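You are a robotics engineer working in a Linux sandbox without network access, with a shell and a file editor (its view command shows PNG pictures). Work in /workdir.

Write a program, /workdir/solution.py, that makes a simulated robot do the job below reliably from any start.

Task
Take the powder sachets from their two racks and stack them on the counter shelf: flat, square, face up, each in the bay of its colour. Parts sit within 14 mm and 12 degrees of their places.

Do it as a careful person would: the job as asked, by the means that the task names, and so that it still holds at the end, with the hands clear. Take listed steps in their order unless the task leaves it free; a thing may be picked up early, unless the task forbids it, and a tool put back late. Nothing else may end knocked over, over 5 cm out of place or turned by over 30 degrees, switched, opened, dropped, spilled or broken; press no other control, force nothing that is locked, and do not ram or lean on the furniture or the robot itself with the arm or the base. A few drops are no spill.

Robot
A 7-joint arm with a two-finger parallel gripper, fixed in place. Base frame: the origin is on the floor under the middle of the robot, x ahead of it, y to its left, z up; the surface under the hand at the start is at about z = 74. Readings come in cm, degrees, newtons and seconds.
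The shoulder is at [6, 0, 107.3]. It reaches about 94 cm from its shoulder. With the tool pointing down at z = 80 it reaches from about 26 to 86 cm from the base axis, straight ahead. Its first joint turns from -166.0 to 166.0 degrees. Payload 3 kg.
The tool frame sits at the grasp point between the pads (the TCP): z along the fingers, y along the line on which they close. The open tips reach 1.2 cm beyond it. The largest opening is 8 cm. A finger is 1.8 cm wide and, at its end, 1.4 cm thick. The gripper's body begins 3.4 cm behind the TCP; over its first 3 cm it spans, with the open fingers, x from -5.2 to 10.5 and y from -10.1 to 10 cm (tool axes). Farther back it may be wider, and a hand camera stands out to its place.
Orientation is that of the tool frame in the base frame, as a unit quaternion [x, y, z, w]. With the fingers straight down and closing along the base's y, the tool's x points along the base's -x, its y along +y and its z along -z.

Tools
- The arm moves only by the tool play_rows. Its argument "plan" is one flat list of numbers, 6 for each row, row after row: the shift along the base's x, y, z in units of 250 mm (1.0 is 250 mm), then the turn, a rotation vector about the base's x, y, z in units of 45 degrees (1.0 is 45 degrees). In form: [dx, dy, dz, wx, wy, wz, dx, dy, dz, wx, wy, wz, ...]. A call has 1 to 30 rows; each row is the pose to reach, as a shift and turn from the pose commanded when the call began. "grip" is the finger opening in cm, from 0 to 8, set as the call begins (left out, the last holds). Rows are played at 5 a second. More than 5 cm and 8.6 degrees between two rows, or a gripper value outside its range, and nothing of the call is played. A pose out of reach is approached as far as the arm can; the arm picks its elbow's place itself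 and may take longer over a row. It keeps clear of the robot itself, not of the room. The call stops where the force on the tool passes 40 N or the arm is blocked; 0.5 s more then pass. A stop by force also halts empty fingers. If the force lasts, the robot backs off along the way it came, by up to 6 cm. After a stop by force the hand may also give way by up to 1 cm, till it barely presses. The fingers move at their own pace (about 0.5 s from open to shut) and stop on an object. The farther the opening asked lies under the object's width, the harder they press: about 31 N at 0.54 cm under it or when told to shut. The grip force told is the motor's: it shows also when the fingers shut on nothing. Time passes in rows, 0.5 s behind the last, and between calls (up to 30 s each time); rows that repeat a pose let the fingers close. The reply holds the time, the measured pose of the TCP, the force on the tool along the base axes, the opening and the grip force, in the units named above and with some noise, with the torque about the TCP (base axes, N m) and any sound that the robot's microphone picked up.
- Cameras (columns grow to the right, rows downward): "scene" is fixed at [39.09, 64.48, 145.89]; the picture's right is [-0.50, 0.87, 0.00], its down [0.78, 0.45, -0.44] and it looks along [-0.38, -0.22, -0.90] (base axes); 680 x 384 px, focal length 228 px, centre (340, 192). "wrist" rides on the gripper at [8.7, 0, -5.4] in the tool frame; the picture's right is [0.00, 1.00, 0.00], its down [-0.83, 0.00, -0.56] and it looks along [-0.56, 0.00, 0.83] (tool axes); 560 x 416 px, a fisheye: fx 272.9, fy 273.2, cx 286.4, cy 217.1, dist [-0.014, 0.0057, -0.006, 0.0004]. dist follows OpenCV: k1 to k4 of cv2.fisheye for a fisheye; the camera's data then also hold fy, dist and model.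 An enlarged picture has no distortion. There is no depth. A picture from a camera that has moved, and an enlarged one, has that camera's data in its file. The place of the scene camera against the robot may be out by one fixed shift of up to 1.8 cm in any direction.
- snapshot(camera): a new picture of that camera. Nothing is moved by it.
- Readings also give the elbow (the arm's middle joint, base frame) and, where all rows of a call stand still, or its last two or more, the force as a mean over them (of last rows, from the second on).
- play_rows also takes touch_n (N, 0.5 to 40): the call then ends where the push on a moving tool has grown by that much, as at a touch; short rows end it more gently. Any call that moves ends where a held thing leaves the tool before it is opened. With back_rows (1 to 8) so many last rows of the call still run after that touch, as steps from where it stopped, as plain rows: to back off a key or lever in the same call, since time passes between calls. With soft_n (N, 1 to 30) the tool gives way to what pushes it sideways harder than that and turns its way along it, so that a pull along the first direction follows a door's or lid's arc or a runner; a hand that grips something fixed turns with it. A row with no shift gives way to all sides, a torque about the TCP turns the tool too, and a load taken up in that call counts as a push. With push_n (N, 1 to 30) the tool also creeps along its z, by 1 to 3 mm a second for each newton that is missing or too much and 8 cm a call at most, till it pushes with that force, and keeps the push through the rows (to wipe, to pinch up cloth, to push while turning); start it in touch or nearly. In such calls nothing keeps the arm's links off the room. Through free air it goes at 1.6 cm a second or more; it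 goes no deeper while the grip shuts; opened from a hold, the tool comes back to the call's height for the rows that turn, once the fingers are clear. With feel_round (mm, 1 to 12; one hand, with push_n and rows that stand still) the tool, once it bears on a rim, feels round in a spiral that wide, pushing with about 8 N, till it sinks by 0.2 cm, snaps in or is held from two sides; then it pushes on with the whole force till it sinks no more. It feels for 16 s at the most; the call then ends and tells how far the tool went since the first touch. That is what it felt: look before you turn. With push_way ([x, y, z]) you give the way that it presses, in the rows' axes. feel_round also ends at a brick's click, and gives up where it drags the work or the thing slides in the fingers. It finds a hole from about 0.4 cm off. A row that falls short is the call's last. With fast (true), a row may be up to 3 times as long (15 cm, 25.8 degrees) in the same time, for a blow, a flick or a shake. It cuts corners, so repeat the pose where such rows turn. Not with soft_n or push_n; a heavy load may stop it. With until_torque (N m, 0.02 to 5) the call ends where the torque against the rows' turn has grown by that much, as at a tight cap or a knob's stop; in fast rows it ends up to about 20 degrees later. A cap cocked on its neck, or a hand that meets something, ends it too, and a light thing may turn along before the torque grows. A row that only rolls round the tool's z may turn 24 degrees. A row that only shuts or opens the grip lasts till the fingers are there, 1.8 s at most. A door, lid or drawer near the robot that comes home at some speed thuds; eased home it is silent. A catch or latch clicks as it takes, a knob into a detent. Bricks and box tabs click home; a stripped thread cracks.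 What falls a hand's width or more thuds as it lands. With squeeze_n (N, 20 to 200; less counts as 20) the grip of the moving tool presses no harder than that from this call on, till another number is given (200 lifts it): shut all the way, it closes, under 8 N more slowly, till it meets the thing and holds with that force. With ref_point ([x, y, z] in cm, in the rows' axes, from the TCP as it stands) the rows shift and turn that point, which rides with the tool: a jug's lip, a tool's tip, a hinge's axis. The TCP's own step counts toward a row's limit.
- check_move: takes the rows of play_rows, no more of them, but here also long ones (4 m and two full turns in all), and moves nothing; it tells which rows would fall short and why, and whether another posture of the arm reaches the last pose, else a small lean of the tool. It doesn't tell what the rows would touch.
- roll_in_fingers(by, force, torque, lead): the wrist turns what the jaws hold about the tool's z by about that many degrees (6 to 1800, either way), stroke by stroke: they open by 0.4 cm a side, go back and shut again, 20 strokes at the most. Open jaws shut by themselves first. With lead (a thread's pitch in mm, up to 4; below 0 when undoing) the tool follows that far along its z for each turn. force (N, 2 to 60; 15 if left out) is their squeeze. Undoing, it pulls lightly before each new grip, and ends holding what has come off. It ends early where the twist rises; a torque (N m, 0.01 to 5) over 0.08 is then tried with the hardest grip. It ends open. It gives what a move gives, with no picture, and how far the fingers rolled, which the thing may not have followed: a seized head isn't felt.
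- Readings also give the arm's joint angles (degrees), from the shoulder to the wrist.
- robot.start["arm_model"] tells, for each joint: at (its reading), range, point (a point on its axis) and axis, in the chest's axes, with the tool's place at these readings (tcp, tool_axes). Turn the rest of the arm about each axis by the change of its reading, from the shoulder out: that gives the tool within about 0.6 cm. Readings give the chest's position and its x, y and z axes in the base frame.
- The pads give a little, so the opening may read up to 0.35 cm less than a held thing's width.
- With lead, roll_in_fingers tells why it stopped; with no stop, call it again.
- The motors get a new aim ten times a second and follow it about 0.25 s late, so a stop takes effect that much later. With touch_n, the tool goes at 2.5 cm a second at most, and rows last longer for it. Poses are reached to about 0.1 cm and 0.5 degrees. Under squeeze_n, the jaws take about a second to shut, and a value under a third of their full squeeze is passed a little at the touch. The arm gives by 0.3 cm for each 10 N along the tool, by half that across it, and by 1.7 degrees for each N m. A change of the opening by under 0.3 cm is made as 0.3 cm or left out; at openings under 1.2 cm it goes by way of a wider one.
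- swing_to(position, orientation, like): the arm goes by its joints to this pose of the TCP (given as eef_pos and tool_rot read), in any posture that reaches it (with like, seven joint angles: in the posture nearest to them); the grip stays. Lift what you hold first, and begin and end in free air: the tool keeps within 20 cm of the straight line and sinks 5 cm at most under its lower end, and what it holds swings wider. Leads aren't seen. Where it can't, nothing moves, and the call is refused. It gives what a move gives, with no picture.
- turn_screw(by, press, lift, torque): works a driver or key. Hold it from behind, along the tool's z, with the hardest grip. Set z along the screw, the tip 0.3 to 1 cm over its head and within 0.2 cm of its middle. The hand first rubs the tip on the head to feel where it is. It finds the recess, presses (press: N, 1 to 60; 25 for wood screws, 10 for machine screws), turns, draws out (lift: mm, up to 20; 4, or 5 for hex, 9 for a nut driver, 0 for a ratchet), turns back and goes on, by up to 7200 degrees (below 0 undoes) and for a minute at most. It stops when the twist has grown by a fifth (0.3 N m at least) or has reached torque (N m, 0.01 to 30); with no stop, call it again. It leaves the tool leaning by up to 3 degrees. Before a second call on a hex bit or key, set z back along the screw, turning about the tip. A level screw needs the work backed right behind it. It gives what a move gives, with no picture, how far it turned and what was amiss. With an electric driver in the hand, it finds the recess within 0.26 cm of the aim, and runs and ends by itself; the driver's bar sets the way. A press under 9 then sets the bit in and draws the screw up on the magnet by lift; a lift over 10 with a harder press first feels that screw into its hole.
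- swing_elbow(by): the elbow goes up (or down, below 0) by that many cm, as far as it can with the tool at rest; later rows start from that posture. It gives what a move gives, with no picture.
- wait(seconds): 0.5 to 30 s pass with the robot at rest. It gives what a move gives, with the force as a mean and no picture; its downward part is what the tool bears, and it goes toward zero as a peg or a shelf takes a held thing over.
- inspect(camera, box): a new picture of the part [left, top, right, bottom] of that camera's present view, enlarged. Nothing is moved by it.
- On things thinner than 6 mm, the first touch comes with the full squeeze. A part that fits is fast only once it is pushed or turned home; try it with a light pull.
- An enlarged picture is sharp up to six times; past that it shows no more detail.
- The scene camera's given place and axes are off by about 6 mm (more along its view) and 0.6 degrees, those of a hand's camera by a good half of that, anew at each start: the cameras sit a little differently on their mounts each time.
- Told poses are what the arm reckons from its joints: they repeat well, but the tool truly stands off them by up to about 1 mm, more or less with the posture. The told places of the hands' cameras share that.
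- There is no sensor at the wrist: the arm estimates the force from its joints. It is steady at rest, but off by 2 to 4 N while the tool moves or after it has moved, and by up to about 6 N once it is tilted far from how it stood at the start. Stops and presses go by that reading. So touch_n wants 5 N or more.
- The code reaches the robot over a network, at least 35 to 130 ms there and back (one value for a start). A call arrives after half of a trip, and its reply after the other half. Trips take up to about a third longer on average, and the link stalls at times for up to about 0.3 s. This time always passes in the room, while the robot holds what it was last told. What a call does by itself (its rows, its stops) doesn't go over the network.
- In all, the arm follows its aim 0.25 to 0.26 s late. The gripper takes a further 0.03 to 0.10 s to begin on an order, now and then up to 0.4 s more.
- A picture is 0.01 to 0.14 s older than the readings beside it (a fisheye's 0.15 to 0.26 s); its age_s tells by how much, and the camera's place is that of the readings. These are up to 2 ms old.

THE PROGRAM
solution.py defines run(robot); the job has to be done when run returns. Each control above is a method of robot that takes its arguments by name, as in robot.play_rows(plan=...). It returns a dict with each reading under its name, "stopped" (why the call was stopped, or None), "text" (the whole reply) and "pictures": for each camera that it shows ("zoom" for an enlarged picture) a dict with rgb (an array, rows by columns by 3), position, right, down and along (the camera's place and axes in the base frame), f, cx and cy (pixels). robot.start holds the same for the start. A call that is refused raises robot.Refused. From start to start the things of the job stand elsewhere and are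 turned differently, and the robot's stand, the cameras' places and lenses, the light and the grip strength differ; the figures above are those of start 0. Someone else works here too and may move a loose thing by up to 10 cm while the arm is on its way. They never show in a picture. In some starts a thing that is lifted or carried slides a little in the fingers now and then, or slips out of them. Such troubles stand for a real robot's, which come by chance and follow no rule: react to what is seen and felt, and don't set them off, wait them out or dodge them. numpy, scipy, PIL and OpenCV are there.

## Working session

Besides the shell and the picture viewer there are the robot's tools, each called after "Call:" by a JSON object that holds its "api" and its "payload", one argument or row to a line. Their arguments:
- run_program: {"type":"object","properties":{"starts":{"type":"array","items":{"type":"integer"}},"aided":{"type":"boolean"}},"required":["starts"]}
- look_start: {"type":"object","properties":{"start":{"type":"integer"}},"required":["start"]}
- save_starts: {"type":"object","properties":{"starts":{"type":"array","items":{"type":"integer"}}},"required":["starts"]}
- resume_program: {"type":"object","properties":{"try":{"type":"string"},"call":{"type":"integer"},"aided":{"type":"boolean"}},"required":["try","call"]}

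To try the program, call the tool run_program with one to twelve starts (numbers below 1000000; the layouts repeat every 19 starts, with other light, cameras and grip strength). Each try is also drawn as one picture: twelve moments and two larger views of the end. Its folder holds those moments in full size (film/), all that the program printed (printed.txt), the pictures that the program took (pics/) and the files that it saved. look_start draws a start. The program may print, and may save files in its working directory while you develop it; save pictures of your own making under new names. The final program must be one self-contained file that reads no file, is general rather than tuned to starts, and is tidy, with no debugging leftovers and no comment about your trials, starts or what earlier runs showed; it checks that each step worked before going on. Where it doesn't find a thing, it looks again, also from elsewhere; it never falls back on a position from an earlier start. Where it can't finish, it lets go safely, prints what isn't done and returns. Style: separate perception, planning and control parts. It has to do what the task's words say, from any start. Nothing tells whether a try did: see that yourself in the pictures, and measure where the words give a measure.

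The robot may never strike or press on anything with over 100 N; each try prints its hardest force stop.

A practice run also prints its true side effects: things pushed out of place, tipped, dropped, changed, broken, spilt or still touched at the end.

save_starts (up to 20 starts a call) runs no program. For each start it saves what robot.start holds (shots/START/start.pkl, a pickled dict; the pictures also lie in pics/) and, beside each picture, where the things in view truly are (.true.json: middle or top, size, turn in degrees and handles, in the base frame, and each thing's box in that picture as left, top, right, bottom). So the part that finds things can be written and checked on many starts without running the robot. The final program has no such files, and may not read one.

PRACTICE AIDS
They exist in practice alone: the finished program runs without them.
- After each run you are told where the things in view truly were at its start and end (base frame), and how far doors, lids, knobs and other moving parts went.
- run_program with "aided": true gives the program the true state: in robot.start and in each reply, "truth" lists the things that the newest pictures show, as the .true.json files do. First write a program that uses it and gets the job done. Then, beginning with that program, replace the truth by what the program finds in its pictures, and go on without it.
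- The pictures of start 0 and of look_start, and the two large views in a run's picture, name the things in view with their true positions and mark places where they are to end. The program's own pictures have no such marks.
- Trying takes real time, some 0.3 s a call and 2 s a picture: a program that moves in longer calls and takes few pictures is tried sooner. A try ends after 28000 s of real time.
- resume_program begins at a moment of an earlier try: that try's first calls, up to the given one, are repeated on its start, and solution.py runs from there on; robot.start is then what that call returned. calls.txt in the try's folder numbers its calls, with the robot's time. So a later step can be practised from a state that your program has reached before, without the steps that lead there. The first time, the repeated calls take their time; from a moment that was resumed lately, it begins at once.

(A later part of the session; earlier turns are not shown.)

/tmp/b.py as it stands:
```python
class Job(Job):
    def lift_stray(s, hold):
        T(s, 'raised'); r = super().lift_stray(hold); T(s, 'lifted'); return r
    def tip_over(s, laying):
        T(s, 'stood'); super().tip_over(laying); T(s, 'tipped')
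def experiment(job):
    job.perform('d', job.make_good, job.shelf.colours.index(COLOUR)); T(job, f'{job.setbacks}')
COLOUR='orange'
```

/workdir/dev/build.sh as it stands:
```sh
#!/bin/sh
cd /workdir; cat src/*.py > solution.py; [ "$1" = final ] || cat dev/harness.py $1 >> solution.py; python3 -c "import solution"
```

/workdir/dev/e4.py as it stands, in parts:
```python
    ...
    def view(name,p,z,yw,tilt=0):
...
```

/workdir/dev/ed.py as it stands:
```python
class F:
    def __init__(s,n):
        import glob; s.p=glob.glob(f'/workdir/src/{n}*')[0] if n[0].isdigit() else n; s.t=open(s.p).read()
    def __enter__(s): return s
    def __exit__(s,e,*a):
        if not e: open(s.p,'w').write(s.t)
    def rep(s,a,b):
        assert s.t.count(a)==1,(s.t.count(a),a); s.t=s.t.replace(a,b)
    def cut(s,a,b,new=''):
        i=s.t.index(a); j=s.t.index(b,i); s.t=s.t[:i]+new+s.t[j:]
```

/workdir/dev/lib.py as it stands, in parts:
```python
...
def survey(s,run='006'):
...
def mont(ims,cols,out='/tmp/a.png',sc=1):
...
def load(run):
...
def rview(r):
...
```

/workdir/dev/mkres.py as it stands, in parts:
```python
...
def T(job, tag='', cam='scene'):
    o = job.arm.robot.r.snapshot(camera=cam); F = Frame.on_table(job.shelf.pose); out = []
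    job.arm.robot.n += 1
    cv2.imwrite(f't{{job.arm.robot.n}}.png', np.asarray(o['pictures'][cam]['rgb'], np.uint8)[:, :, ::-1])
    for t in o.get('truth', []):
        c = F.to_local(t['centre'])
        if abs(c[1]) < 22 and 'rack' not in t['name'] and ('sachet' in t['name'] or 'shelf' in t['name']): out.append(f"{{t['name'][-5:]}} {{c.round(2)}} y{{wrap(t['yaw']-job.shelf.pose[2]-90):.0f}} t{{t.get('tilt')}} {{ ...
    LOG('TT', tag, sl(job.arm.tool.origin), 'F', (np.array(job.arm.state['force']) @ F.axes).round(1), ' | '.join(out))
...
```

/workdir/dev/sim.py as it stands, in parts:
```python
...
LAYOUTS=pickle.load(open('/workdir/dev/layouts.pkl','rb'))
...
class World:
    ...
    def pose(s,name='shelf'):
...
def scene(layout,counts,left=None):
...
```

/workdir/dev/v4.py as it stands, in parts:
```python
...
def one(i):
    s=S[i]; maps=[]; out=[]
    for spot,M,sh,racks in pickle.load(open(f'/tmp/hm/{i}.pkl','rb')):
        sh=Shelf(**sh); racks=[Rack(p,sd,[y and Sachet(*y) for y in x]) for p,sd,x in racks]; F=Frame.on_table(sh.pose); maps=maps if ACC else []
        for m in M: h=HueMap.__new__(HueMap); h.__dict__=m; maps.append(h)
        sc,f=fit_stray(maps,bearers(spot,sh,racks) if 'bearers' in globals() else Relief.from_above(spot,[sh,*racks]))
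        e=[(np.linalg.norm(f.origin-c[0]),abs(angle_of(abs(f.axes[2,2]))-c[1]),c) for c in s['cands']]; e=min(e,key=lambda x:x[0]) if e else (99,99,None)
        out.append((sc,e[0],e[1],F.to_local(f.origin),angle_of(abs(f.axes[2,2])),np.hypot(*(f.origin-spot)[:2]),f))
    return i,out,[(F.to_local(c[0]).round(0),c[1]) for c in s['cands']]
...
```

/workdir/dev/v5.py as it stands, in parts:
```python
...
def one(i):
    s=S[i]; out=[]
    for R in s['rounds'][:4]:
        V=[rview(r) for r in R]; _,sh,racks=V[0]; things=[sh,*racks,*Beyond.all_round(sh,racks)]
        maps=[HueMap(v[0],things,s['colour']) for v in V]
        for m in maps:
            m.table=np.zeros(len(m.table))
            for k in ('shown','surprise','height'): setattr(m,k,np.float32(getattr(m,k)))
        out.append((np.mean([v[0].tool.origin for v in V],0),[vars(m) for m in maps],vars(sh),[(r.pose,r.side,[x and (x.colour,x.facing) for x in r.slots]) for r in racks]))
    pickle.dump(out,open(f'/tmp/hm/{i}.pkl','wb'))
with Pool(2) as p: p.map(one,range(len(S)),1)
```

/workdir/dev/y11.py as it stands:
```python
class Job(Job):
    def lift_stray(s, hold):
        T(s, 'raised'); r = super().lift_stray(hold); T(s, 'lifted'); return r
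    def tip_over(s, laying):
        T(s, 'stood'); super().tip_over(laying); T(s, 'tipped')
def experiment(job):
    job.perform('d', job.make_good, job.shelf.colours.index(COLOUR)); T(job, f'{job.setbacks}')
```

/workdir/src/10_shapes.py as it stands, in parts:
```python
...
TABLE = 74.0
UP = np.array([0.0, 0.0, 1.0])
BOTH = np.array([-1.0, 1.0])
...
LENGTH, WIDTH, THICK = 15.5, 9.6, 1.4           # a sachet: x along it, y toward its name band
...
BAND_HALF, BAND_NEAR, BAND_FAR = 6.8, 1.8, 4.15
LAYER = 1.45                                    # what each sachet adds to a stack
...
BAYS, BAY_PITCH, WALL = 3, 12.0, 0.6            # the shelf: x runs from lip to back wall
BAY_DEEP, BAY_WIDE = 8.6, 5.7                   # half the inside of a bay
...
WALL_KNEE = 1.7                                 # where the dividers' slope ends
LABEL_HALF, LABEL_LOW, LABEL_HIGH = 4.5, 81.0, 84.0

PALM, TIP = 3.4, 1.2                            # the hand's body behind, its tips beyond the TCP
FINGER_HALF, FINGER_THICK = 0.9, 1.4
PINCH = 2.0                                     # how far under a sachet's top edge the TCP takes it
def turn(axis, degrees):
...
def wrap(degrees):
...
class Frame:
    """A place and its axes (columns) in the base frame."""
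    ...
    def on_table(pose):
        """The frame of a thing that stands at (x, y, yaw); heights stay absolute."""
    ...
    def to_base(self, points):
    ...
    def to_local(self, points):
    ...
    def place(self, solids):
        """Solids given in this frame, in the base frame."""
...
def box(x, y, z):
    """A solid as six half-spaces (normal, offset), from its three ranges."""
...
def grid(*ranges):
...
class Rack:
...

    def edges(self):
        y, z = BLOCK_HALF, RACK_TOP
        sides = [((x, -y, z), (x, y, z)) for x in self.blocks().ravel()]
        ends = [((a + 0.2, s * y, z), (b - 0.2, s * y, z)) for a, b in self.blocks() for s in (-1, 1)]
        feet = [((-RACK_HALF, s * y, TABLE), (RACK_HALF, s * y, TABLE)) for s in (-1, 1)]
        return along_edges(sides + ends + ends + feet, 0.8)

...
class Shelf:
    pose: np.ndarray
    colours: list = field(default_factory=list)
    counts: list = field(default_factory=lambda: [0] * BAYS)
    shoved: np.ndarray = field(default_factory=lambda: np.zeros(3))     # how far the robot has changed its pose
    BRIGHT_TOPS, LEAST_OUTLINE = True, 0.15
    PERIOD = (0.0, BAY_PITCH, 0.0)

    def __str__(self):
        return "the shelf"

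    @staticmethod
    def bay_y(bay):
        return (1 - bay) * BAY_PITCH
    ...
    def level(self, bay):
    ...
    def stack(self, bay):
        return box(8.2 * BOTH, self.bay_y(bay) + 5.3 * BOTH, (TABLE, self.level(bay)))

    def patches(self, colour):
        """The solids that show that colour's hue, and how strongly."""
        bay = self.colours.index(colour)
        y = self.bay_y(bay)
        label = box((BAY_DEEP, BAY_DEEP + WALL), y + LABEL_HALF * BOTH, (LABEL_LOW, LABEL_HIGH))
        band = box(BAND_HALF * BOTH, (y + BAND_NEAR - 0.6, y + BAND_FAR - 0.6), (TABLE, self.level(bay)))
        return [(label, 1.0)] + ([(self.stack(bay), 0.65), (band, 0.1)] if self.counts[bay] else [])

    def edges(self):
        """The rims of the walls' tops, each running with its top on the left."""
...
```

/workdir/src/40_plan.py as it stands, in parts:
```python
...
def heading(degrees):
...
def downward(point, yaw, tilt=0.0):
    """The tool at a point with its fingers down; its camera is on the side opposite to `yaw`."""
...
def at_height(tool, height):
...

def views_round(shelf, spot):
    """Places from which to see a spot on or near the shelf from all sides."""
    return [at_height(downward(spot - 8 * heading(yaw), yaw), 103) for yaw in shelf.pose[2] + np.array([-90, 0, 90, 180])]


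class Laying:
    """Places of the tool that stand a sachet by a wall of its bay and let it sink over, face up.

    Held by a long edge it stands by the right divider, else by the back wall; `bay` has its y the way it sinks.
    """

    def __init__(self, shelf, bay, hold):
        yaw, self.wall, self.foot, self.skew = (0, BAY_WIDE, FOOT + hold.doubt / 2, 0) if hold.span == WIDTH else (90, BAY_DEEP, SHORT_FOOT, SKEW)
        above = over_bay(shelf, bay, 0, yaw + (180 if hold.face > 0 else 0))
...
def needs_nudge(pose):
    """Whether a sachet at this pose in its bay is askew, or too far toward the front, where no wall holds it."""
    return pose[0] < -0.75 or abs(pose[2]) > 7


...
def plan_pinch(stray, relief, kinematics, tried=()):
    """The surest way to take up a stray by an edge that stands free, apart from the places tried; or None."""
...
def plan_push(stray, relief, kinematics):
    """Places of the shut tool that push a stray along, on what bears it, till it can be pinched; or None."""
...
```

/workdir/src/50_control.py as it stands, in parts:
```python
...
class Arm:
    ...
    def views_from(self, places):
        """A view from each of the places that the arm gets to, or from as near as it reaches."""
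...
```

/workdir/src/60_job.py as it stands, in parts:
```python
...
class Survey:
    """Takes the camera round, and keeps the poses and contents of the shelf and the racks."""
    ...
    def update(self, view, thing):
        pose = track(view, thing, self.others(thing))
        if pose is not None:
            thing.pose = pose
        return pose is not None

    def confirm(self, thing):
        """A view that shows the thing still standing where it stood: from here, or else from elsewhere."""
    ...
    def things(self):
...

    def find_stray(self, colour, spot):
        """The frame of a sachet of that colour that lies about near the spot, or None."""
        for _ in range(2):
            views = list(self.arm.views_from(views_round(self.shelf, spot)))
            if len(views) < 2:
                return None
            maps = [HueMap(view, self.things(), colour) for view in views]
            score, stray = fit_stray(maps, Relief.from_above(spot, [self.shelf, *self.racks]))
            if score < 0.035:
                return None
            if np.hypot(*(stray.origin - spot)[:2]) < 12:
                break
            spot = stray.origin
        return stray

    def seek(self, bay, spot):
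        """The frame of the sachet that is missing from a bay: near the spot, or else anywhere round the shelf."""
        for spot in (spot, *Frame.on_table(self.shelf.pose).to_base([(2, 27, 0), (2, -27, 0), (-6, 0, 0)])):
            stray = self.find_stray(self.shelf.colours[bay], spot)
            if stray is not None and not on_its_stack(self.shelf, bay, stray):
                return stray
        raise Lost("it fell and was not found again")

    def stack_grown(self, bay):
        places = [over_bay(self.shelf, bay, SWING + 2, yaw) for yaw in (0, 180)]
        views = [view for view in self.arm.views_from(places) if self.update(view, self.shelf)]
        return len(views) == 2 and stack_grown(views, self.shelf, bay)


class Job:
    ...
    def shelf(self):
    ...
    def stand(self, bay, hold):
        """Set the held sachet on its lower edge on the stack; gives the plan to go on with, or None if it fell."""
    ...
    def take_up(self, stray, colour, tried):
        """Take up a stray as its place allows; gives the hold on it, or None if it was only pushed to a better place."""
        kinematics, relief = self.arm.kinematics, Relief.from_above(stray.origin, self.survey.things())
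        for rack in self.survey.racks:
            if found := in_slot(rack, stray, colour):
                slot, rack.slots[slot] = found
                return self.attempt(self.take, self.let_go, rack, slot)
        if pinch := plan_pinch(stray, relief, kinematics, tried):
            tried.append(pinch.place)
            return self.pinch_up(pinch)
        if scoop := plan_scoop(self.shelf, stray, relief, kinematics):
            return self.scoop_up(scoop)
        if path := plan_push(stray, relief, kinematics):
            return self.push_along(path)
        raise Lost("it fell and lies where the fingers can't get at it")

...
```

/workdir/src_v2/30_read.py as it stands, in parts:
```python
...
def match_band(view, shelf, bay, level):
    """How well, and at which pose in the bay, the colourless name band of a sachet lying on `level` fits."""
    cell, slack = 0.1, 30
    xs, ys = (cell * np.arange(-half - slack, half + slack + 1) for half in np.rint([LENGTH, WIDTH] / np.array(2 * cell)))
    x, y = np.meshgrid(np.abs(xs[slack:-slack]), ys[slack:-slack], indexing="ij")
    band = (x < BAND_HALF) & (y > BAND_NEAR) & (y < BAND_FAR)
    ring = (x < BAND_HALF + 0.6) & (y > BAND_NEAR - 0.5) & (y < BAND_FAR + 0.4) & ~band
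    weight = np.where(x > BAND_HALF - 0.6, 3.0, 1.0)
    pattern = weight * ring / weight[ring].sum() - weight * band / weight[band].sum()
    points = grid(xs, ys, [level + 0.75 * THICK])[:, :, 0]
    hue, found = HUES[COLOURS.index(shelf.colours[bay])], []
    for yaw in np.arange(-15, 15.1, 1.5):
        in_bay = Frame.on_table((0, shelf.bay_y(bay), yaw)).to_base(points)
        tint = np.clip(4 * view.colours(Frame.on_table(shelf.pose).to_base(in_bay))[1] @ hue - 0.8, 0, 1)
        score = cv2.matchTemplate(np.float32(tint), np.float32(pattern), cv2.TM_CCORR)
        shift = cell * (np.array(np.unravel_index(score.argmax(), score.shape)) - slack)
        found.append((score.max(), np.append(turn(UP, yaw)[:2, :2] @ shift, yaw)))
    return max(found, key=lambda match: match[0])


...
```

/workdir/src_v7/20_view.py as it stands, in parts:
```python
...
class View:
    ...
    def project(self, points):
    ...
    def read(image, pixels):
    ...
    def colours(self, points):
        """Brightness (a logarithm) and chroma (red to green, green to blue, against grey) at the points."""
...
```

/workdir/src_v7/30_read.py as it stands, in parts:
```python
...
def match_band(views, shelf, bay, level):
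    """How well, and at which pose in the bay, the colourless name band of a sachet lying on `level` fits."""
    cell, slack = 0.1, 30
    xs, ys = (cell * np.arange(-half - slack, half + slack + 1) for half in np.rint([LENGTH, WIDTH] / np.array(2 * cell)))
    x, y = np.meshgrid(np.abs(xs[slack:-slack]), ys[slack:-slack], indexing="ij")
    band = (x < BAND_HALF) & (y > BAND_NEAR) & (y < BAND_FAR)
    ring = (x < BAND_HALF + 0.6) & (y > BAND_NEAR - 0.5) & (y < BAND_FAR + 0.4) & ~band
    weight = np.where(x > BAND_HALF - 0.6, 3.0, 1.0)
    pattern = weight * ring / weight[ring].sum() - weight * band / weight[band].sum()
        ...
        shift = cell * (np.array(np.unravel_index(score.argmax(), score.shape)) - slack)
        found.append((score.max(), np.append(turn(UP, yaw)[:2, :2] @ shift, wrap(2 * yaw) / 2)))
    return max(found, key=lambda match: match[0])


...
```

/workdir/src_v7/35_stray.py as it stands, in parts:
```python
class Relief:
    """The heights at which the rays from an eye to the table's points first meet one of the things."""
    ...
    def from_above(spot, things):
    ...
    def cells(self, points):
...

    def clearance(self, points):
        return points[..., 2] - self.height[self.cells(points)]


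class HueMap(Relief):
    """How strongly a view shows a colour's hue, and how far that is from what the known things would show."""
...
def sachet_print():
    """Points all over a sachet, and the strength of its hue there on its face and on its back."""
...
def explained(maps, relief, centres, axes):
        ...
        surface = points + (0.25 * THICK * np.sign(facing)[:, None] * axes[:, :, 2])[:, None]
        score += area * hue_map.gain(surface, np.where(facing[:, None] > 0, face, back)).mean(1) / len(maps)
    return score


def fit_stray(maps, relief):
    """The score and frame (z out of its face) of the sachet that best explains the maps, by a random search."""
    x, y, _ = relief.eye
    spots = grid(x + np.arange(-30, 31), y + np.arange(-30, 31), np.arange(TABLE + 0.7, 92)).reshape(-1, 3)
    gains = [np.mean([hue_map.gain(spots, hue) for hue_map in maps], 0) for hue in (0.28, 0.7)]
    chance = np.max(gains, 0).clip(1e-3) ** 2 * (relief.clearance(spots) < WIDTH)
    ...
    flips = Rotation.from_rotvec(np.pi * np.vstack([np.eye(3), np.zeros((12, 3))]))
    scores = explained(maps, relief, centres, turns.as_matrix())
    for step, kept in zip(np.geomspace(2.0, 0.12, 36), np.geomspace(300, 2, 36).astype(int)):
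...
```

```bash
cd /workdir; cat > dev/v6.py <<'EOF'
exec(open('/workdir/dev/lib.py').read())
S=pickle.load(open('/tmp/phases.pkl','rb')); ims=[]
for a in sys.argv[1:]:
    i,k=map(int,a.split(':')); s=S[i]; spot,M,sh,racks=pickle.load(open(f'/tmp/hm/{i}.pkl','rb'))[k]; c=s['cands'][-1][0]
    for r,m in zip(s['rounds'][k],M):
        h=HueMap.__new__(HueMap); h.__dict__=m; v=rview(r)[0]; u,w=h.cells(c); u=int(np.clip(u,55,264)); w=int(np.clip(w,55,264))
        P=grid(h.corner[0]+.3*np.arange(u-55,u+55),h.corner[1]+.3*np.arange(w-55,w+55),[74.])[:,:,0]
        rgb=(255*(v.read(v.rgb,v.project(P))[:,:,::-1]/255)**.7).astype(np.uint8); sl=(slice(u-55,u+55),slice(w-55,w+55))
        sw=h.shown[sl]; ex=sw-np.sqrt(np.clip(h.surprise[sl]+sw**2,0,9))*0
        g=np.dstack([sw,sw,sw]); g[np.isinf(h.height[sl])]=(.3,0,0)
        gain=h.surprise[sl]+.6*(2*sw-.6); q=np.dstack([(-gain).clip(0)*2,gain.clip(0)*2,gain.clip(0)*2])
        ims+=[rgb,np.uint8(255*g.clip(0,1)),np.uint8(255*q.clip(0,1))]
mont(ims,12,sc=1.25)
EOF
python3 dev/v6.py 48:0 48:2 82:0 73:1 86:0 2:1 42:0 80:2
```

```text
(no output)
```

View /tmp/a.png

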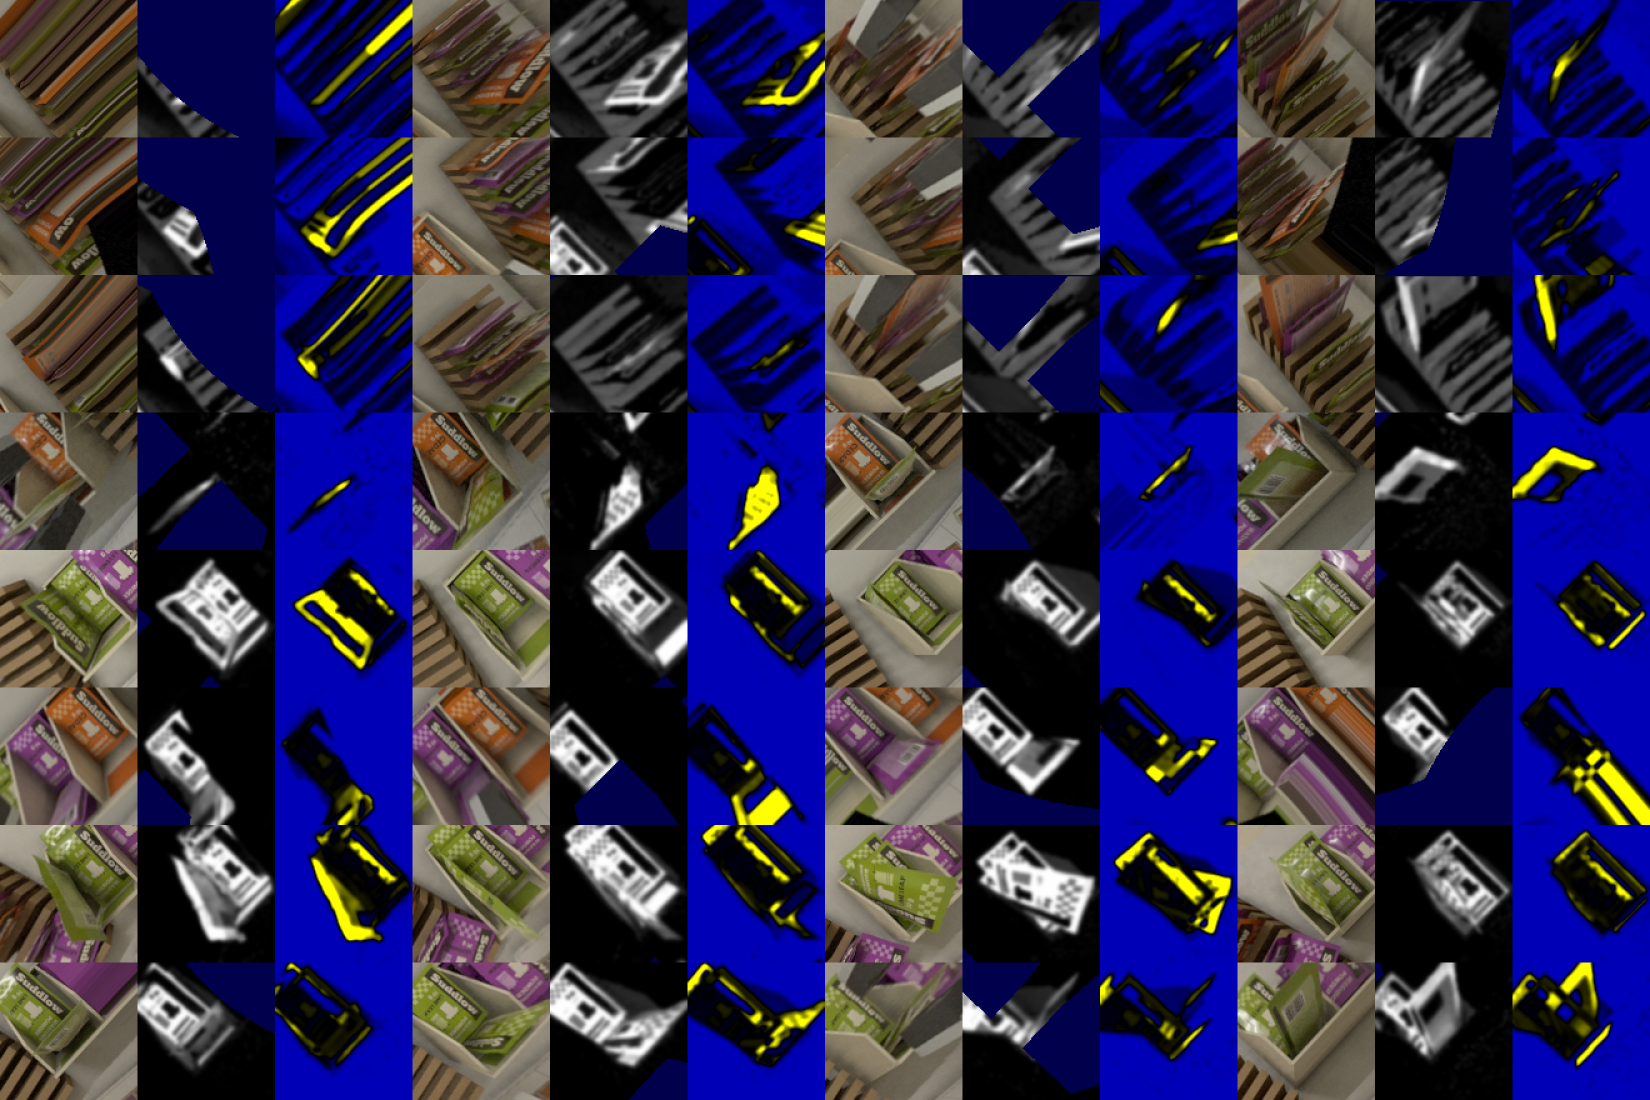

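```bash
cd /workdir; export OMP_NUM_THREADS=1 OPENBLAS_NUM_THREADS=1; cat > dev/p1.py <<'EOF'
import os
E=lambda k,d: float(os.environ.get(k,d))
class Core(Shelf):
    def stack(self, bay): return box(6.6 * BOTH, self.bay_y(bay) + 3.7 * BOTH, (TABLE, self.level(bay)))
def bearers(spot,sh,racks):
    r=Relief.from_above(spot,[Core(**vars(sh)),*racks]); r.near=cv2.dilate(r.height,cv2.getStructuringElement(cv2.MORPH_ELLIPSE,(37,37))); return r
def explained(maps, relief, centres, axes):
    local, face, back = sachet_print()
    points = centres[:, None] + local @ axes.swapaxes(1, 2)
    clearance = relief.clearance(points)
    score = E('IN',0.3) * clearance.clip(-1, 0).mean(1) - 0.05 * (clearance.min(1) - 1.5).clip(0) - E('HI',.05)*(centres[:,2]-relief.near[relief.cells(centres)]-E('H0',1.5)).clip(0)
    for hue_map in maps:
        rays = hue_map.eye - centres
        facing = (rays * axes[:, :, 2]).sum(1) / rays[:, 2]
        area = (np.abs(facing) + E('TH',0.05)) * ((hue_map.eye[2] - TABLE) / rays[:, 2]) ** 2
        if E('PIX',0): area = area * (rays[:,2]/np.linalg.norm(rays,axis=1))**E('PIX',0)*1.2**E('PIX',0)
        surface = points + (0.25 * THICK * np.sign(facing)[:, None] * axes[:, :, 2])[:, None]
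        hues=np.where(facing[:, None] > 0, face, back); cells=hue_map.cells(surface); seen=surface[..., 2] > hue_map.height[cells] - 0.3
        hues=hues*seen; a=(hues*hue_map.shown[cells]).mean(1); b=(hues**2).mean(1)+1e-6; g=np.clip(a/b,E('G0',1),E('G1',1))
        score += area * ((hue_map.surprise[cells]*seen).mean(1)+2*g*a-g*g*b) / 4
    return score
EOF
H="[2,11,21,31,32,37,38,42,43,45,46,48,49,54,57,58,59,64,73,77,80,82,85,86,90,92,94,4,8,66]"; echo "$H" > /tmp/H; time python3 dev/v4.py 1 dev/p1.py "$H" | sed -E 's/\[ +/[/g; s/ +/ /g' | cut -c1-200
```

```text
21 45:6 o | 0.00 e26.5 [2 9 83] 67 | 0.00 e34.4 [10 5 80] 87 | 0.00 e79.3 [-5 -47 78] 45 | T [-12 32 79] 90
31 45:7 g | 0.21 e4.1 [14 8 79] 45 | T [-18 17 75] 0 [17 7 76] 13
37 46:11 g | 0.02 e2.8 [4 31 86] 60 | 0.25 e1.8 [3 32 86] 51 | 0.80 ok0.4 | T [3 33 84] 36
42 46:11 g | 0.15 e4.7 [-1 -11 84] 37 | T [1 -15 85] 73
43 46:11 g | 0.16 e6.1 [0 -11 82] 27 | T [-2 -16 84] 83
45 46:11 g | 0.14 e7.6 [1 -11 82] 25 | T [-4 -16 84] 84
46 46:13 o | 0.35 e0.9 [1 37 86] 29 | 0.77 ok0.3 | T [1 36 85] 0
48 46:14 o | 0.03 e1.6 [3 36 84] 87 | 0.06 ok0.6 | 0.11 ok0.8 | 0.03 e3.5 [3 32 82] 90 | T [3 34 84] 90
49 46:14 p | 0.22 e3.1 [0 32 85] 50 | 0.72 ok0.2 | T [1 32 82] 32 [3 35 82] 32
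54 46:3 g | 0.00 e28.1 [1 -8 79] 86 | 0.06 e2.7 [9 31 86] 89 | 0.15 ok0.2 | T [-20 10 75] 0 [9 34 84] 90
57 46:4 o | 0.08 e4.8 [-2 -25 86] 86 | 0.25 ok0.5 | T [-2 -29 83] 61
58 46:4 o | 0.01 e47.3 [0 17 79] 88 | 0.02 e47.4 [0 17 79] 89 | 0.00 e19.5 [-3 -46 83] 73 | 0.04 e47.6 [0 17 79] 87 | T [-11 -29 79] 90
59 46:4 p | 0.06 e1.0 [-1 20 79] 73 | 0.02 ok0.7 | 0.01 ok0.9 | 0.00 e27.8 [12 -42 86] 19 | T [-1 21 79] 90 [-11 -29 79] 90
64 46:9 o | 0.25 e3.3 [-14 41 85] 31 | T [-12 41 83] 39
77 56:11 p | 0.07 e4.5 [0 2 78] 36 | T [0 -3 79] 52
80 56:11 g | 0.03 e13.8 [-8 -13 81] 52 | 0.08 e9.2 [-3 -12 82] 18 | 0.08 ok0.5 | 0.22 e9.2 [-3 -13 80] 6 | T [6 -11 82] 70
85 56:14 g | 0.00 e1.5 [2 -23 80] 75 | -0.00 e59.9 [24 34 77] 52 | -0.00 e52.9 [24 27 77] 50 | 0.02 ok1.1 | T [3 -22 79] 90
90 56:5 p | 0.00 e7.8 [3 31 86] 29 | -0.00 e34.8 [23 55 75] 20 | -0.00 e85.9 [8 -59 75] 20 | -0.00 e37.3 [27 -1 75] 20 | T [2 27 79] 90
92 56:8 o | 0.05 ok0.5 | -0.00 e63.0 [40 29 75] 20 | 0.08 ok0.5 | 0.17 ok0.5 | T [6 -24 79] 68
94 56:8 g | 0.02 ok0.8 | -0.00 e66.6 [15 57 75] 20 | -0.00 e37.1 [20 -53 75] 20 | 0.07 ok0.8 | T [-19 0 75] 0 [-11 -35 84] 90
8 45:1 g | 0.02 e26.6 [6 -14 85] 26 | 0.14 ok0.5 | 0.17 ok0.5 | -0.00 e50.9 [13 -41 83] 28 | T [-17 3 75] 0 [-15 1 77] 6 [0 29 79] 90
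66 46:9 g | -0.00 e30.0 [5 24 84] 32 | -0.00 e22.7 [11 39 78] 34 | -0.00 e84.2 [-12 -54 75] 20 | -0.00 e93.6 [39 -31 75] 20 | T [-10 48 78] 24 [-40 -27 1] 0
good 37 of 80 [0.01 0.02 0.06 0.1 ]
real	3m58.864s
user	7m0.875s
sys	0m28.835s
```

```bash
cd /workdir; export OMP_NUM_THREADS=1 OPENBLAS_NUM_THREADS=1; cat > dev/v7.py <<'EOF'
exec(open('/workdir/dev/lib.py').read())
def find_brink(view, shelf):
    """The pose of the counter's front edge, the first straight step of colour before the shelf; or None."""
    xs, found = np.arange(-11.0, -35.0, -0.2), []
    for yaw in shelf.pose[2] + np.arange(-15, 15.1, 1.0):
        frame = Frame.on_table((*shelf.pose[:2], yaw))
        log = view.read(view.log, view.project(frame.to_base(grid(xs, np.arange(-14, 14.1, 0.5), [TABLE])[:, :, 0])))
        steps = np.percentile(np.linalg.norm(log[3:] - log[:-3], axis=-1), 25, axis=1)
        found += [(step, x - 0.3, yaw) for step, x in zip(steps, xs) if step > 0.03]
    if not found:
        return None
    nearest = max(x for _, x, _ in found)
    _, x, yaw = max(match for match in found if match[1] > nearest - 2)
    return _,x,yaw-shelf.pose[2],nearest
out=[]
for d in sorted(sum((glob.glob(f'/workdir/runs/{r}_start*') for r in ('021','015','045','056','020')),[])):
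    f=open(d+'/log.pkl','rb'); R=[]
    while not R or not R[-1]['shelf']: R.append(pickle.load(f))
    sh=Shelf(**R[-1]['shelf']); v,_,_=rview(dict(R[-2],mount=R[-1]['mount'])); r=find_brink(v,sh); out.append(d[-2:]+(' %.2f %.1f %.0f %.1f'%r if r else ' none'))
print(' | '.join(out))
EOF
python3 dev/v7.py; grep -l "shelf was not where" runs/*/out.txt | wc -l;  grep -l "rack was not where" runs/*/out.txt | wc -l
```

```text
t0 0.06 -11.3 6 -11.3 | 11 0.09 -11.3 4 -11.3 | 12 0.06 -11.3 6 -11.3 | 14 0.06 -11.3 5 -11.3 | 16 0.10 -11.3 4 -11.3 | t9 0.06 -11.3 4 -11.3 | 10 0.09 -11.3 2 -11.3 | 12 0.06 -11.3 4 -11.3 | 15 0.05 -11.3 9 -11.3 | t2 0.07 -11.3 5 -11.3 | t4 0.06 -11.3 0 -11.3 | t6 0.07 -11.3 3 -11.3 | t7 0.09 -11.3 -4 -11.3 | t8 0.10 -11.3 5 -11.3 | 19 0.09 -11.3 0 -11.3 | 20 0.09 -11.5 4 -11.3 | 21 0.12 -11.3 0 -11.3 | 22 0.09 -11.3 0 -11.3 | 23 0.06 -11.3 4 -11.3 | 24 0.10 -11.3 3 -11.3 | 25 0.07 -11.3 5 -11.3 | 26 0.10 -11.3 0 -11.3 | 27 0.08 -11.3 5 -11.3 | 28 0.09 -11.3 6 -11.3 | 29 0.09 -11.5 0 -11.3 | 30 0.10 -11.3 3 -11.3 | t0 0.08 -11.3 5 -11.3 | t1 0.08 -11.3 4 -11.3 | 10 0.09 -11.3 4 -11.3 | t2 0.08 -11.3 5 -11.3 | t5 0.06 -11.3 5 -11.3 | t6 0.06 -11.3 4 -11.3 | t7 0.09 -11.3 -4 -11.3 | t8 0.09 -11.3 5 -11.3 | t1 0.07 -11.3 2 -11.3 | 11 0.09 -11.3 3 -11.3 | 14 0.05 -11.3 12 -11.3 | t3 0.07 -11.3 0 -11.3 | t5 0.08 -11.3 3 -11.3 | t8 0.09 -11.3 3 -11.3
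8
4
```

```bash
cd /workdir; export OMP_NUM_THREADS=1 OPENBLAS_NUM_THREADS=1; sed -i 's/np.arange(-11.0, -35.0/np.arange(-14.0, -35.0/' dev/v7.py; python3 dev/v7.py; for f in $(grep -l "shelf was not where" runs/*/out.txt); do echo $f $(grep -B1 "shelf was not where" $f | head -1 | cut -c1-100); done
```

```text
t0 0.07 -21.7 0 -21.3 | 11 0.08 -21.7 0 -21.3 | 12 0.23 -22.9 6 -21.3 | 14 0.07 -21.7 0 -21.3 | 16 0.07 -21.9 0 -21.3 | t9 0.08 -21.7 0 -21.3 | 10 0.08 -21.7 0 -21.3 | 12 0.22 -22.7 5 -21.3 | 15 0.08 -21.7 0 -21.3 | t2 0.08 -21.7 0 -21.3 | t4 0.23 -22.1 -2 -21.3 | t6 0.08 -21.7 0 -21.3 | t7 0.12 -21.7 0 -21.3 | t8 0.07 -21.7 0 -21.3 | 19 0.08 -21.9 0 -21.3 | 20 0.05 -15.5 -2 -14.3 | 21 0.07 -21.9 -1 -21.3 | 22 0.05 -15.1 0 -14.3 | 23 0.22 -21.7 -1 -21.3 | 24 0.06 -21.7 0 -21.3 | 25 0.07 -21.7 -1 -21.3 | 26 0.06 -21.9 0 -21.5 | 27 0.07 -21.9 0 -21.5 | 28 0.08 -21.7 0 -21.5 | 29 0.08 -21.9 0 -21.3 | 30 0.08 -21.7 0 -21.3 | t0 0.07 -21.7 0 -21.3 | t1 0.05 -14.3 1 -14.3 | 10 0.08 -21.7 0 -21.3 | t2 0.08 -21.9 0 -21.5 | t5 0.07 -21.7 0 -21.3 | t6 0.08 -21.9 1 -21.3 | t7 0.10 -21.9 2 -21.3 | t8 0.07 -21.7 0 -21.3 | t1 0.05 -14.5 0 -14.3 | 11 0.08 -21.9 1 -21.5 | 14 0.07 -21.9 0 -21.5 | t3 0.06 -14.5 1 -14.3 | t5 0.07 -21.7 0 -21.3 | t8 0.07 -21.7 0 -21.3
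runs/016_start13/out.txt best_fit the shelf 0.743 [40.81 46.22 44.99] [0.03 0. 0.17]
runs/018_start1/out.txt best_fit the shelf 0.828 [36.2 33.51 46.18] [ 2.58 -5.79 1.29]
runs/018_start18/out.txt best_fit the shelf 0.749 [49.25 28.85 43.72] [ 4.72 -6.99 -1.39]
runs/021_start19/out.txt best_fit the shelf 0.833 [47.85 32.38 45.07] [-0. 0.01 0.02]
runs/021_start23/out.txt best_fit the shelf 0.858 [51.74 3.88 -0.01] [-0.04 0.01 -0.06]
runs/021_start24/out.txt best_fit the shelf 0.873 [47.86 46.29 45.14] [-0.02 0.01 0.03]
runs/021_start28/out.txt best_fit the shelf 0.855 [44.3 49.85 45.07] [-0.02 0.01 0.14]
runs/049_start10/out.txt best_fit the shelf 0.841 [41.52 46.7 46.06] [-2.53 -3.39 -2.35]
```

```bash
cd /workdir; cat > /tmp/e.py <<'EOF'
exec(open('dev/ed.py').read())
with F('10') as f:
    f.rep("""LABEL_HALF, LABEL_LOW, LABEL_HIGH = 4.5, 81.0, 84.0
""","""LABEL_HALF, LABEL_LOW, LABEL_HIGH = 4.5, 81.0, 84.0
BRINK = -21.8                                   # the counter's front edge, in the shelf's frame
STAND_HALF = (17.5, 22.5)                       # the plate under the robot, which is as high as the counter
""")
    f.rep("""    shoved: np.ndarray = field(default_factory=lambda: np.zeros(3))     # how far the robot has changed its pose
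""","""    tops: list = field(default_factory=lambda: [np.zeros(3)] * BAYS)    # poses of the top sachets in their bays
    shoved: np.ndarray = field(default_factory=lambda: np.zeros(3))     # how far the robot has changed its pose
    margin: float = 0.5                                                 # taken round a stack's sachets
""")
    f.rep("""        return box(8.2 * BOTH, self.bay_y(bay) + 5.3 * BOTH, (TABLE, self.level(bay)))
""","""        x, y = (size / 2 + self.margin for size in (LENGTH, WIDTH))
        return box(x * BOTH, self.bay_y(bay) + y * BOTH, (TABLE, self.level(bay)))
""")
    f.cut("        y = self.bay_y(bay)\n        label","    def edges(self):\n        \"\"\"The rims",'''        y, heights = self.bay_y(bay), (TABLE, self.level(bay))
        label = box((BAY_DEEP, BAY_DEEP + WALL), y + LABEL_HALF * BOTH, (LABEL_LOW, LABEL_HIGH))
        top, band = Frame.on_table(self.tops[bay] + (0, y, 0)).place(
            [box(LENGTH / 2 * BOTH, WIDTH / 2 * BOTH, heights), box(BAND_HALF * BOTH, (BAND_NEAR, BAND_FAR), heights)])
        return [(label, 1.0)] + ([(self.stack(bay), 0.45), (top, 0.7), (band, 0.1)] if self.counts[bay] else [])

''')
with F('30') as f:
    f.rep("shift, wrap(2 * yaw) / 2)))","shift, yaw)))")
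with F('40') as f:
    f.rep("abs(pose[2]) > 7","abs(wrap(2 * pose[2]) / 2) > 7")
    f.cut("def views_round","class Laying",'''def views_round(spot, yaw):
    """Places from which to see a spot on or near the shelf from four sides."""
    return [at_height(downward(spot - 8 * heading(side), side), 103) for side in yaw + np.array([-90, 0, 90, 180])]


''')
with F('35') as f:
    f.rep('''    def clearance(self, points):
''','''    def drop_off(self, pose):
        """Take away the ground before the counter on which a shelf stands at this pose, but for the robot's stand."""
        before = Frame.on_table(pose).to_local(self.table)[..., 0] < BRINK
        bare = (np.abs(self.table[..., :2]) > STAND_HALF).any(-1) & (self.height < TABLE + 0.1)
        self.height[before & bare] = TABLE - WIDTH

    def clearance(self, points):
''')
    f.cut("def explained","    for hue_map in maps:\n        rays",'''def explained(maps, relief, props, centres, axes):
    """How much of the views' colour a sachet explains in each of these poses.

    It is less where the sachet is inside something, floats, or stands above all the `props` near it.
    """
    local, face, back = sachet_print()
    points = centres[:, None] + local @ axes.swapaxes(1, 2)
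    clearance, loft = relief.clearance(points), centres[:, 2] - props[relief.cells(centres)]
    score = 1.2 * clearance.clip(-1, 0).mean(1) - 0.2 * ((clearance.min(1) - 1.5).clip(0) + (loft - 1.5).clip(0))
''')
    f.rep(".mean(1) / len(maps)",".mean(1)")
    f.rep("    x, y, _ = relief.eye\n","    x, y, _ = relief.eye\n    props = cv2.dilate(relief.height, cv2.getStructuringElement(cv2.MORPH_ELLIPSE, (37, 37)))\n")
    f.t=f.t.replace("explained(maps, relief, centres, turns","explained(maps, relief, props, centres, turns")
with F('60') as f:
    f.cut("    def find_stray","    def seek",'''    def relief_round(self, spot):
        relief = Relief.from_above(spot, self.things())
        relief.drop_off(self.shelf.pose - self.shelf.shoved)
        return relief

    def find_stray(self, colour, spot):
        """The frame of a sachet of that colour that lies about near the spot, or None; closes in on what may be one."""
        maps, solid = [], [replace(self.shelf, margin=-1.1), *self.racks]
        for closer in range(3):
            views = self.arm.views_from(views_round(spot, self.shelf.pose[2] + 45 * (closer % 2)))
            maps += [HueMap(view, self.things(), colour) for view in views]
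            if len(maps) < 2:
                return None
            score, stray = fit_stray(maps, Relief.from_above(spot, solid))
            if score < FAINT or np.hypot(*(stray.origin - spot)[:2]) < 7 and (closer or score > PLAIN):
                break
            spot = stray.origin
        return stray if score > LIKELY else None

''')
    f.rep("""        return len(views) == 2 and stack_grown(views, self.shelf, bay)
""","""        if len(views) < 2:
            return False
        score, pose = match_band(views, self.shelf, bay, self.shelf.level(bay) - LAYER)
        if score > 0.45:
            self.shelf.tops[bay] = pose
        return stack_grown(views, self.shelf, bay)
""")
    f.rep("""    def stack_grown(self, bay):
""",'''    def stack_grown(self, bay):
        """Whether one more sachet than counted lies on a stack; notes how the top one lies."""
''')
    f.rep("Relief.from_above(stray.origin, self.survey.things())","self.survey.relief_round(stray.origin)")
    f.rep("""            if pose is not None:
                return pose
        return None
""","""            if pose is not None:
                self.shelf.tops[bay] = pose
                return pose
        return None
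""")
with F('35') as f:
    f.t='FAINT, LIKELY, PLAIN = 0.05, 0.2, 0.8       # scores of a stray\'s fit\n\n\n'+f.t.lstrip('\n')
with F('30') as f: f.t=f.t.rstrip('\n')+'\n\n\n'
with F('35') as f: f.t=f.t.rstrip('\n')+'\n\n\n'
EOF
python3 /tmp/e.py; dev/build.sh; export OMP_NUM_THREADS=1 OPENBLAS_NUM_THREADS=1
python3 - <<'EOF'
t=open('/workdir/dev/v5.py').read()
t=t.replace("    for R in s['rounds'][:4]:\n","""    D=load(f"/workdir/runs/{s['run']}/log.pkl"); N=sorted(D); k=N.index(s['rounds'][0][0]['n']); _,sh,_=rview(D[N[k]]); b=sh.colours.index(s['colour']); top=np.array([0,-.6,0]); F=Frame.on_table(sh.pose)
    near=[n for n in N[max(k-14,0):k+14] if np.linalg.norm(F.to_local(D[n]['state']['eef_pos'])-(0,sh.bay_y(b),101.5))<1]
    if len(near)>1 and sh.counts[b]:
        j=min(range(len(near)-1),key=lambda j:abs(near[j+1]-N[k])+abs(near[j+1]-near[j])); sc,p=match_band([rview(D[n])[0] for n in near[j:j+2]],sh,b,sh.level(b)-LAYER); print(i,round(sc,2),p,end=' | ',flush=True)
        if sc>.45: top=p
    for R in s['rounds'][:4]:
""").replace("        maps=[Hue","        sh.tops[b]=top\n        maps=[Hue").replace("range(len(S)),1","eval(sys.argv[1]),1")
open('/workdir/dev/v5.py','w').write(t)
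t=open('/workdir/dev/v4.py').read().replace("else Relief.from_above(spot,[sh,*racks])","else Relief.from_above(spot,[replace(sh,margin=-1.1),*racks])")
open('/workdir/dev/v4.py','w').write(t)
exec(open('/workdir/dev/lib.py').read())
S=pickle.load(open('/tmp/phases.pkl','rb')); own=[]
for i,s in enumerate(S):
    sh=rview(s['rounds'][0][0])[1]; b=sh.colours.index(s['colour']); F=Frame.on_table(sh.pose)
    if any(abs(F.to_local(c[0])[1]-sh.bay_y(b))<7 and abs(F.to_local(c[0])[0])<9 for c in s['cands']): own.append(i)
print(own); open('/tmp/own','w').write(str(own))
EOF
python3 dev/v5.py "$(cat /tmp/own)"; echo; time python3 dev/v4.py 1 - "$(cat /tmp/own)" | sed -E 's/\[ +/[/g; s/ +/ /g' | cut -c1-200
```

```text
[1, 2, 5, 28, 38, 39, 40, 42, 43, 44, 45, 67, 70, 77, 78, 79, 80, 86, 91]
1 0.49 [-0.49 -0.51  1.5 ] | 2 0.49 [-1.18 -0.63  1.5 ] | 5 0.39 [ 0.1 -1.4  0. ] | 28 0.67 [ 0.82  0.36 -3.  ] | 38 0.47 [-3.  -0.9  0. ] | 39 0.74 [0.28 0.91 1.5 ] | 40 0.79 [0.48 0.61 1.5 ] | 42 0.76 [0.88 0.92 1.5 ] | 43 0.77 [0.7 0.9 0. ] | 44 0.77 [0.4 0.9 0. ] | 45 0.77 [0.5 0.9 0. ] | 67 0.8 [-0.4 -0.7  0. ] | 70 0.86 [ 0.1 -0.7  0. ] | 77 0.86 [-0.5  0.9  0. ] | 78 0.74 [-0.2 -0.6  0. ] | 79 0.4 [ -0.15   1.13 172.5 ] | 80 0.63 [-2.86 -0.85  3.  ] | 86 0.78 [-0.32  0.89  1.5 ] | 91 0.77 [ 0.  -0.8  0. ] | 
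1 45:0 p | 0.68 ok0.2 | T [-1 0 78] 0
2 45:0 p | 0.10 ok0.3 | 0.24 ok0.3 | 0.34 ok0.5 | 0.50 ok0.8 | T [6 1 83] 71
5 45:0 g | 0.51 ok0.1 | T [0 -13 77] 0
28 45:7 p | 0.37 ok0.4 | T [1 1 77] 0 [-17 18 75] 0
38 46:11 g | 0.16 ok0.2 | T [4 -11 82] 57
39 46:11 g | 0.25 e1.6 [-4 -12 80] 18 | T [1 -11 80] 0 [-3 -13 78] 0
40 46:11 g | 0.81 ok0.1 | 1.76 ok0.2 | T [-11 -21 78] 29 [-3 -12 78] 0
42 46:11 g | 0.41 ok0.5 | T [1 -15 85] 73
43 46:11 g | 0.36 ok0.7 | T [-2 -16 84] 83
44 46:11 g | 0.39 ok0.6 | T [-3 -16 84] 83 [-3 -11 78] 0
45 46:11 g | 0.33 ok0.6 | T [-4 -16 84] 84
67 56:1 o | 0.70 ok0.4 | T [0 11 85] 89
70 56:1 p | 0.17 e2.8 [2 -2 86] 61 | T [2 -3 88] 90
77 56:11 p | 0.14 ok0.1 | T [0 -3 79] 52
78 56:11 g | 0.50 ok0.6 | T [1 -15 85] 90
79 56:11 g | 0.89 ok0.4 | T [0 -12 81] 0
80 56:11 g | 0.00 e44.3 [3 33 84] 37 | 0.12 ok0.7 | 0.23 ok0.6 | 0.00 e26.5 [31 -6 75] 11 | T [6 -11 82] 70
86 56:14 g | 0.35 ok0.6 | T [0 -17 80] 90
91 56:5 g | 0.62 ok0.4 | T [2 27 79] 90 [2 -14 87] 89
good 22 of 26 [0.1 0.12 0.26 0.38]
real	1m2.976s
user	1m40.192s
sys	0m7.164s
```

```bash
cd /workdir; export OMP_NUM_THREADS=1 OPENBLAS_NUM_THREADS=1; cat > dev/v8.py <<'EOF'
exec(open('/workdir/dev/sim.py').read())
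from multiprocessing import Pool
def one(a):
    lay,(x,y,yaw)=a; shelf,racks=scene(lay,(3,1,1)); F=Frame.on_table(shelf.pose); st=Frame(F.to_base((x,y,74.7)),F.axes@turn(UP,yaw))
    s=Survey(None); s.shelf,s.racks=shelf,racks; rel=s.relief_round(st.origin); t=time.time(); p=plan_pinch(st,rel,KIN)
    if p: return f"{np.degrees(np.arcsin(abs(p.place.axes[2,2]))):.0f}{'LS'[p.hold.span>10]} d{p.hold.depth:.0f} o{abs(p.hold.offset):.0f}"
    p=plan_push(st,rel,KIN); return 'push%.0f'%np.linalg.norm(p[0].origin-p[-1].origin) if p else f'-({time.time()-t:.0f}s)'
P=[(-18.5,-10.8,25),(-17.8,-4,16),(-18.5,0,20),(-17.2,10,0),(-15,0,80),(-17,20,-40)]
with Pool(2) as pool:
    for lay in list(LAYOUTS)[:10]: print(lay,Frame.on_table(scene(lay,(0,0,0))[0].pose).to_local((0,0,0)).round(0)[:2],*pool.map(one,[(lay,p) for p in P]),sep=' | ')
EOF
python3 dev/v8.py
```

```text
10 | [-62.  -4.] | 45L d2 o5 | 45L d1 o5 | 45L d2 o5 | -(14s) | -(6s) | -(1s)
11 | [-57.  21.] | 45S d2 o1 | 45S d1 o0 | 62S d1 o0 | -(18s) | -(6s) | -(1s)
4 | [-52.  -4.] | push14 | push5 | push4 | -(8s) | -(5s) | 45S d1 o3
6 | [-52.  11.] | 45S d1 o0 | -(13s) | push17 | -(9s) | -(6s) | -(1s)
8 | [-57.   1.] | push14 | push5 | 55L d1 o5 | push11 | -(5s) | 45S d1 o3
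9 | [-67.  -4.] | 45L d2 o5 | 45L d1 o5 | 45L d2 o5 | push11 | -(5s) | 45S d1 o4
0 | [-57.  11.] | 45S d2 o1 | push13 | push11 | -(14s) | -(5s) | 45S d1 o3
12 | [-47.  -9.] | -(1s) | -(1s) | -(2s) | -(6s) | -(5s) | 45S d1 o3
14 | [-56.   6.] | push16 | push10 | push7 | -(11s) | -(5s) | 45S d1 o3
16 | [-57.   6.] | push16 | push7 | push7 | -(9s) | -(4s) | -(1s)
```

```bash
cd /workdir; sed -i 's/abs(c\[1\]) < 22 and/(c[0] < -10 or c[2] > 81 or 5 < t.get("tilt", 0) < 85) and/' dev/mkres.py; (cat dev/y11.py; echo "COLOUR='purple'") > /tmp/b.py; python3 dev/mkres.py 056_start8 584 /tmp/b.py; sed -i 's/|best_fit the shelf//' dev/last.sh; cat > dev/last.sh <<'EOF'
#!/bin/sh
cd /workdir; d=$(ls -d runs/*_start* | tail -1); grep -E '^TT|stopped|!!|fit_stray|plan_|in_slot' $d/out.txt | grep -v 'plan_.* none' | sed -E "s, stopped in row.*, STOP,; s,achet ,,g; s/np.float64//g; s/(\.[0-9][0-9])[0-9]+/\1/g; s/Hold\(face=/(/; s/^fit_stray ([0-9]+) ([-0-9.]+) \[[^]]*\]/fit \1 \2/; s/ +/ /g" | cut -c1-${1:-170}; cat $d/printed.txt
EOF
```

```text
(no output)
```

Call:
{"api": "resume_program", "payload": {
  "try": "056_start8",
  "call": 584,
  "aided": true
}}

```text
start 8: the program ran to its end; ended at 1214 s after 31 calls; force stops 0; side effects: none; picture: runs/057_start8/film.png
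truly, at the start (base frame, cm): washing powder sachet middle [4.6, 53.6, 79.3], turned 0.0 degrees; washing powder sachet middle [7.3, 55.9, 79.3], turned 0.0 degrees; washing powder sachet middle [9.9, 58.2, 79.3], turned 0.0 degrees; washing powder sachet middle [12.6, 60.4, 79.3], turned 0.0 degrees; washing powder sachet middle [15.3, 62.7, 79.3], turned 0.0 degrees; washing powder sachet middle [17.9, 65.0, 79.3], turned 0.0 degrees; washing powder sachet middle [20.6, 67.3, 79.3], turned 0.0 degrees; washing powder sachet middle [23.2, 69.5, 79.3], turned 0.0 degrees; washing powder sachet middle [25.9, 71.8, 79.3], turned 0.0 degrees; washing powder sachet middle [54.1, 2.5, 79.3], turned 0.0 degrees; washing powder sachet middle [56.4, 5.2, 79.3], turned 0.0 degrees; washing powder sachet middle [58.6, 7.9, 79.3], turned 0.0 degrees; washing powder sachet middle [60.8, 10.6, 79.3], turned 0.0 degrees; washing powder sachet middle [63.0, 13.4, 79.3], turned 0.0 degrees; washing powder sachet middle [65.3, 16.1, 79.3], turned 0.0 degrees; washing powder sachet middle [67.5, 18.8, 79.3], turned 0.0 degrees
truly, at the end (base frame, cm): washing powder sachet middle [27.9, 25.7, 74.7], turned 155.0 degrees; washing powder sachet middle [10.0, 58.2, 79.3], turned -106.0 degrees; washing powder sachet middle [41.2, 38.7, 77.0], turned -45.0 degrees; washing powder sachet middle [17.9, 65.0, 79.3], turned -106.0 degrees; washing powder sachet middle [23.3, 69.6, 79.3], turned -107.0 degrees; washing powder sachet middle [41.3, 39.1, 75.5], turned -45.0 degrees; washing powder sachet middle [54.2, 2.5, 79.3], turned 81.0 degrees; washing powder sachet middle [33.0, 47.5, 82.8], turned -45.0 degrees; washing powder sachet middle [58.7, 7.9, 79.3], turned 81.0 degrees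; washing powder sachet middle [32.8, 47.3, 81.3], turned -45.0 degrees; washing powder sachet middle [63.1, 13.3, 79.3], turned 81.0 degrees; washing powder sachet middle [65.6, 15.8, 79.3], turned 81.0 degrees; washing powder sachet middle [49.8, 30.6, 75.5], turned -45.0 degrees; washing powder sachet middle [70.1, 21.2, 79.3], turned 81.0 degrees; washing powder sachet middle [33.3, 48.0, 79.9], turned -45.0 degrees; counter shelf middle [40.8, 39.3, 79.5], turned -45.0 degrees
```

```bash
cd /workdir; dev/last.sh
```

```text
fit 4 0.98 [-18.58 -0.5 74.57] 19.21 1.49 down
fit 8 2.24 [-18.73 -0.44 74.39] 20.32 0.47 down
!! SETBACK it fell and lies where the fingers can't get at it
TT {'d': Lost("it fell and lies where the fingers can't get at it")} [-12.9 5.2 103. ] F [-0.1 -0.8 -0.3] [-18.84 -0.41 74.7 ] y20 t180 [74.0, 75.4] | [-16.76 -35.42 79.3
```

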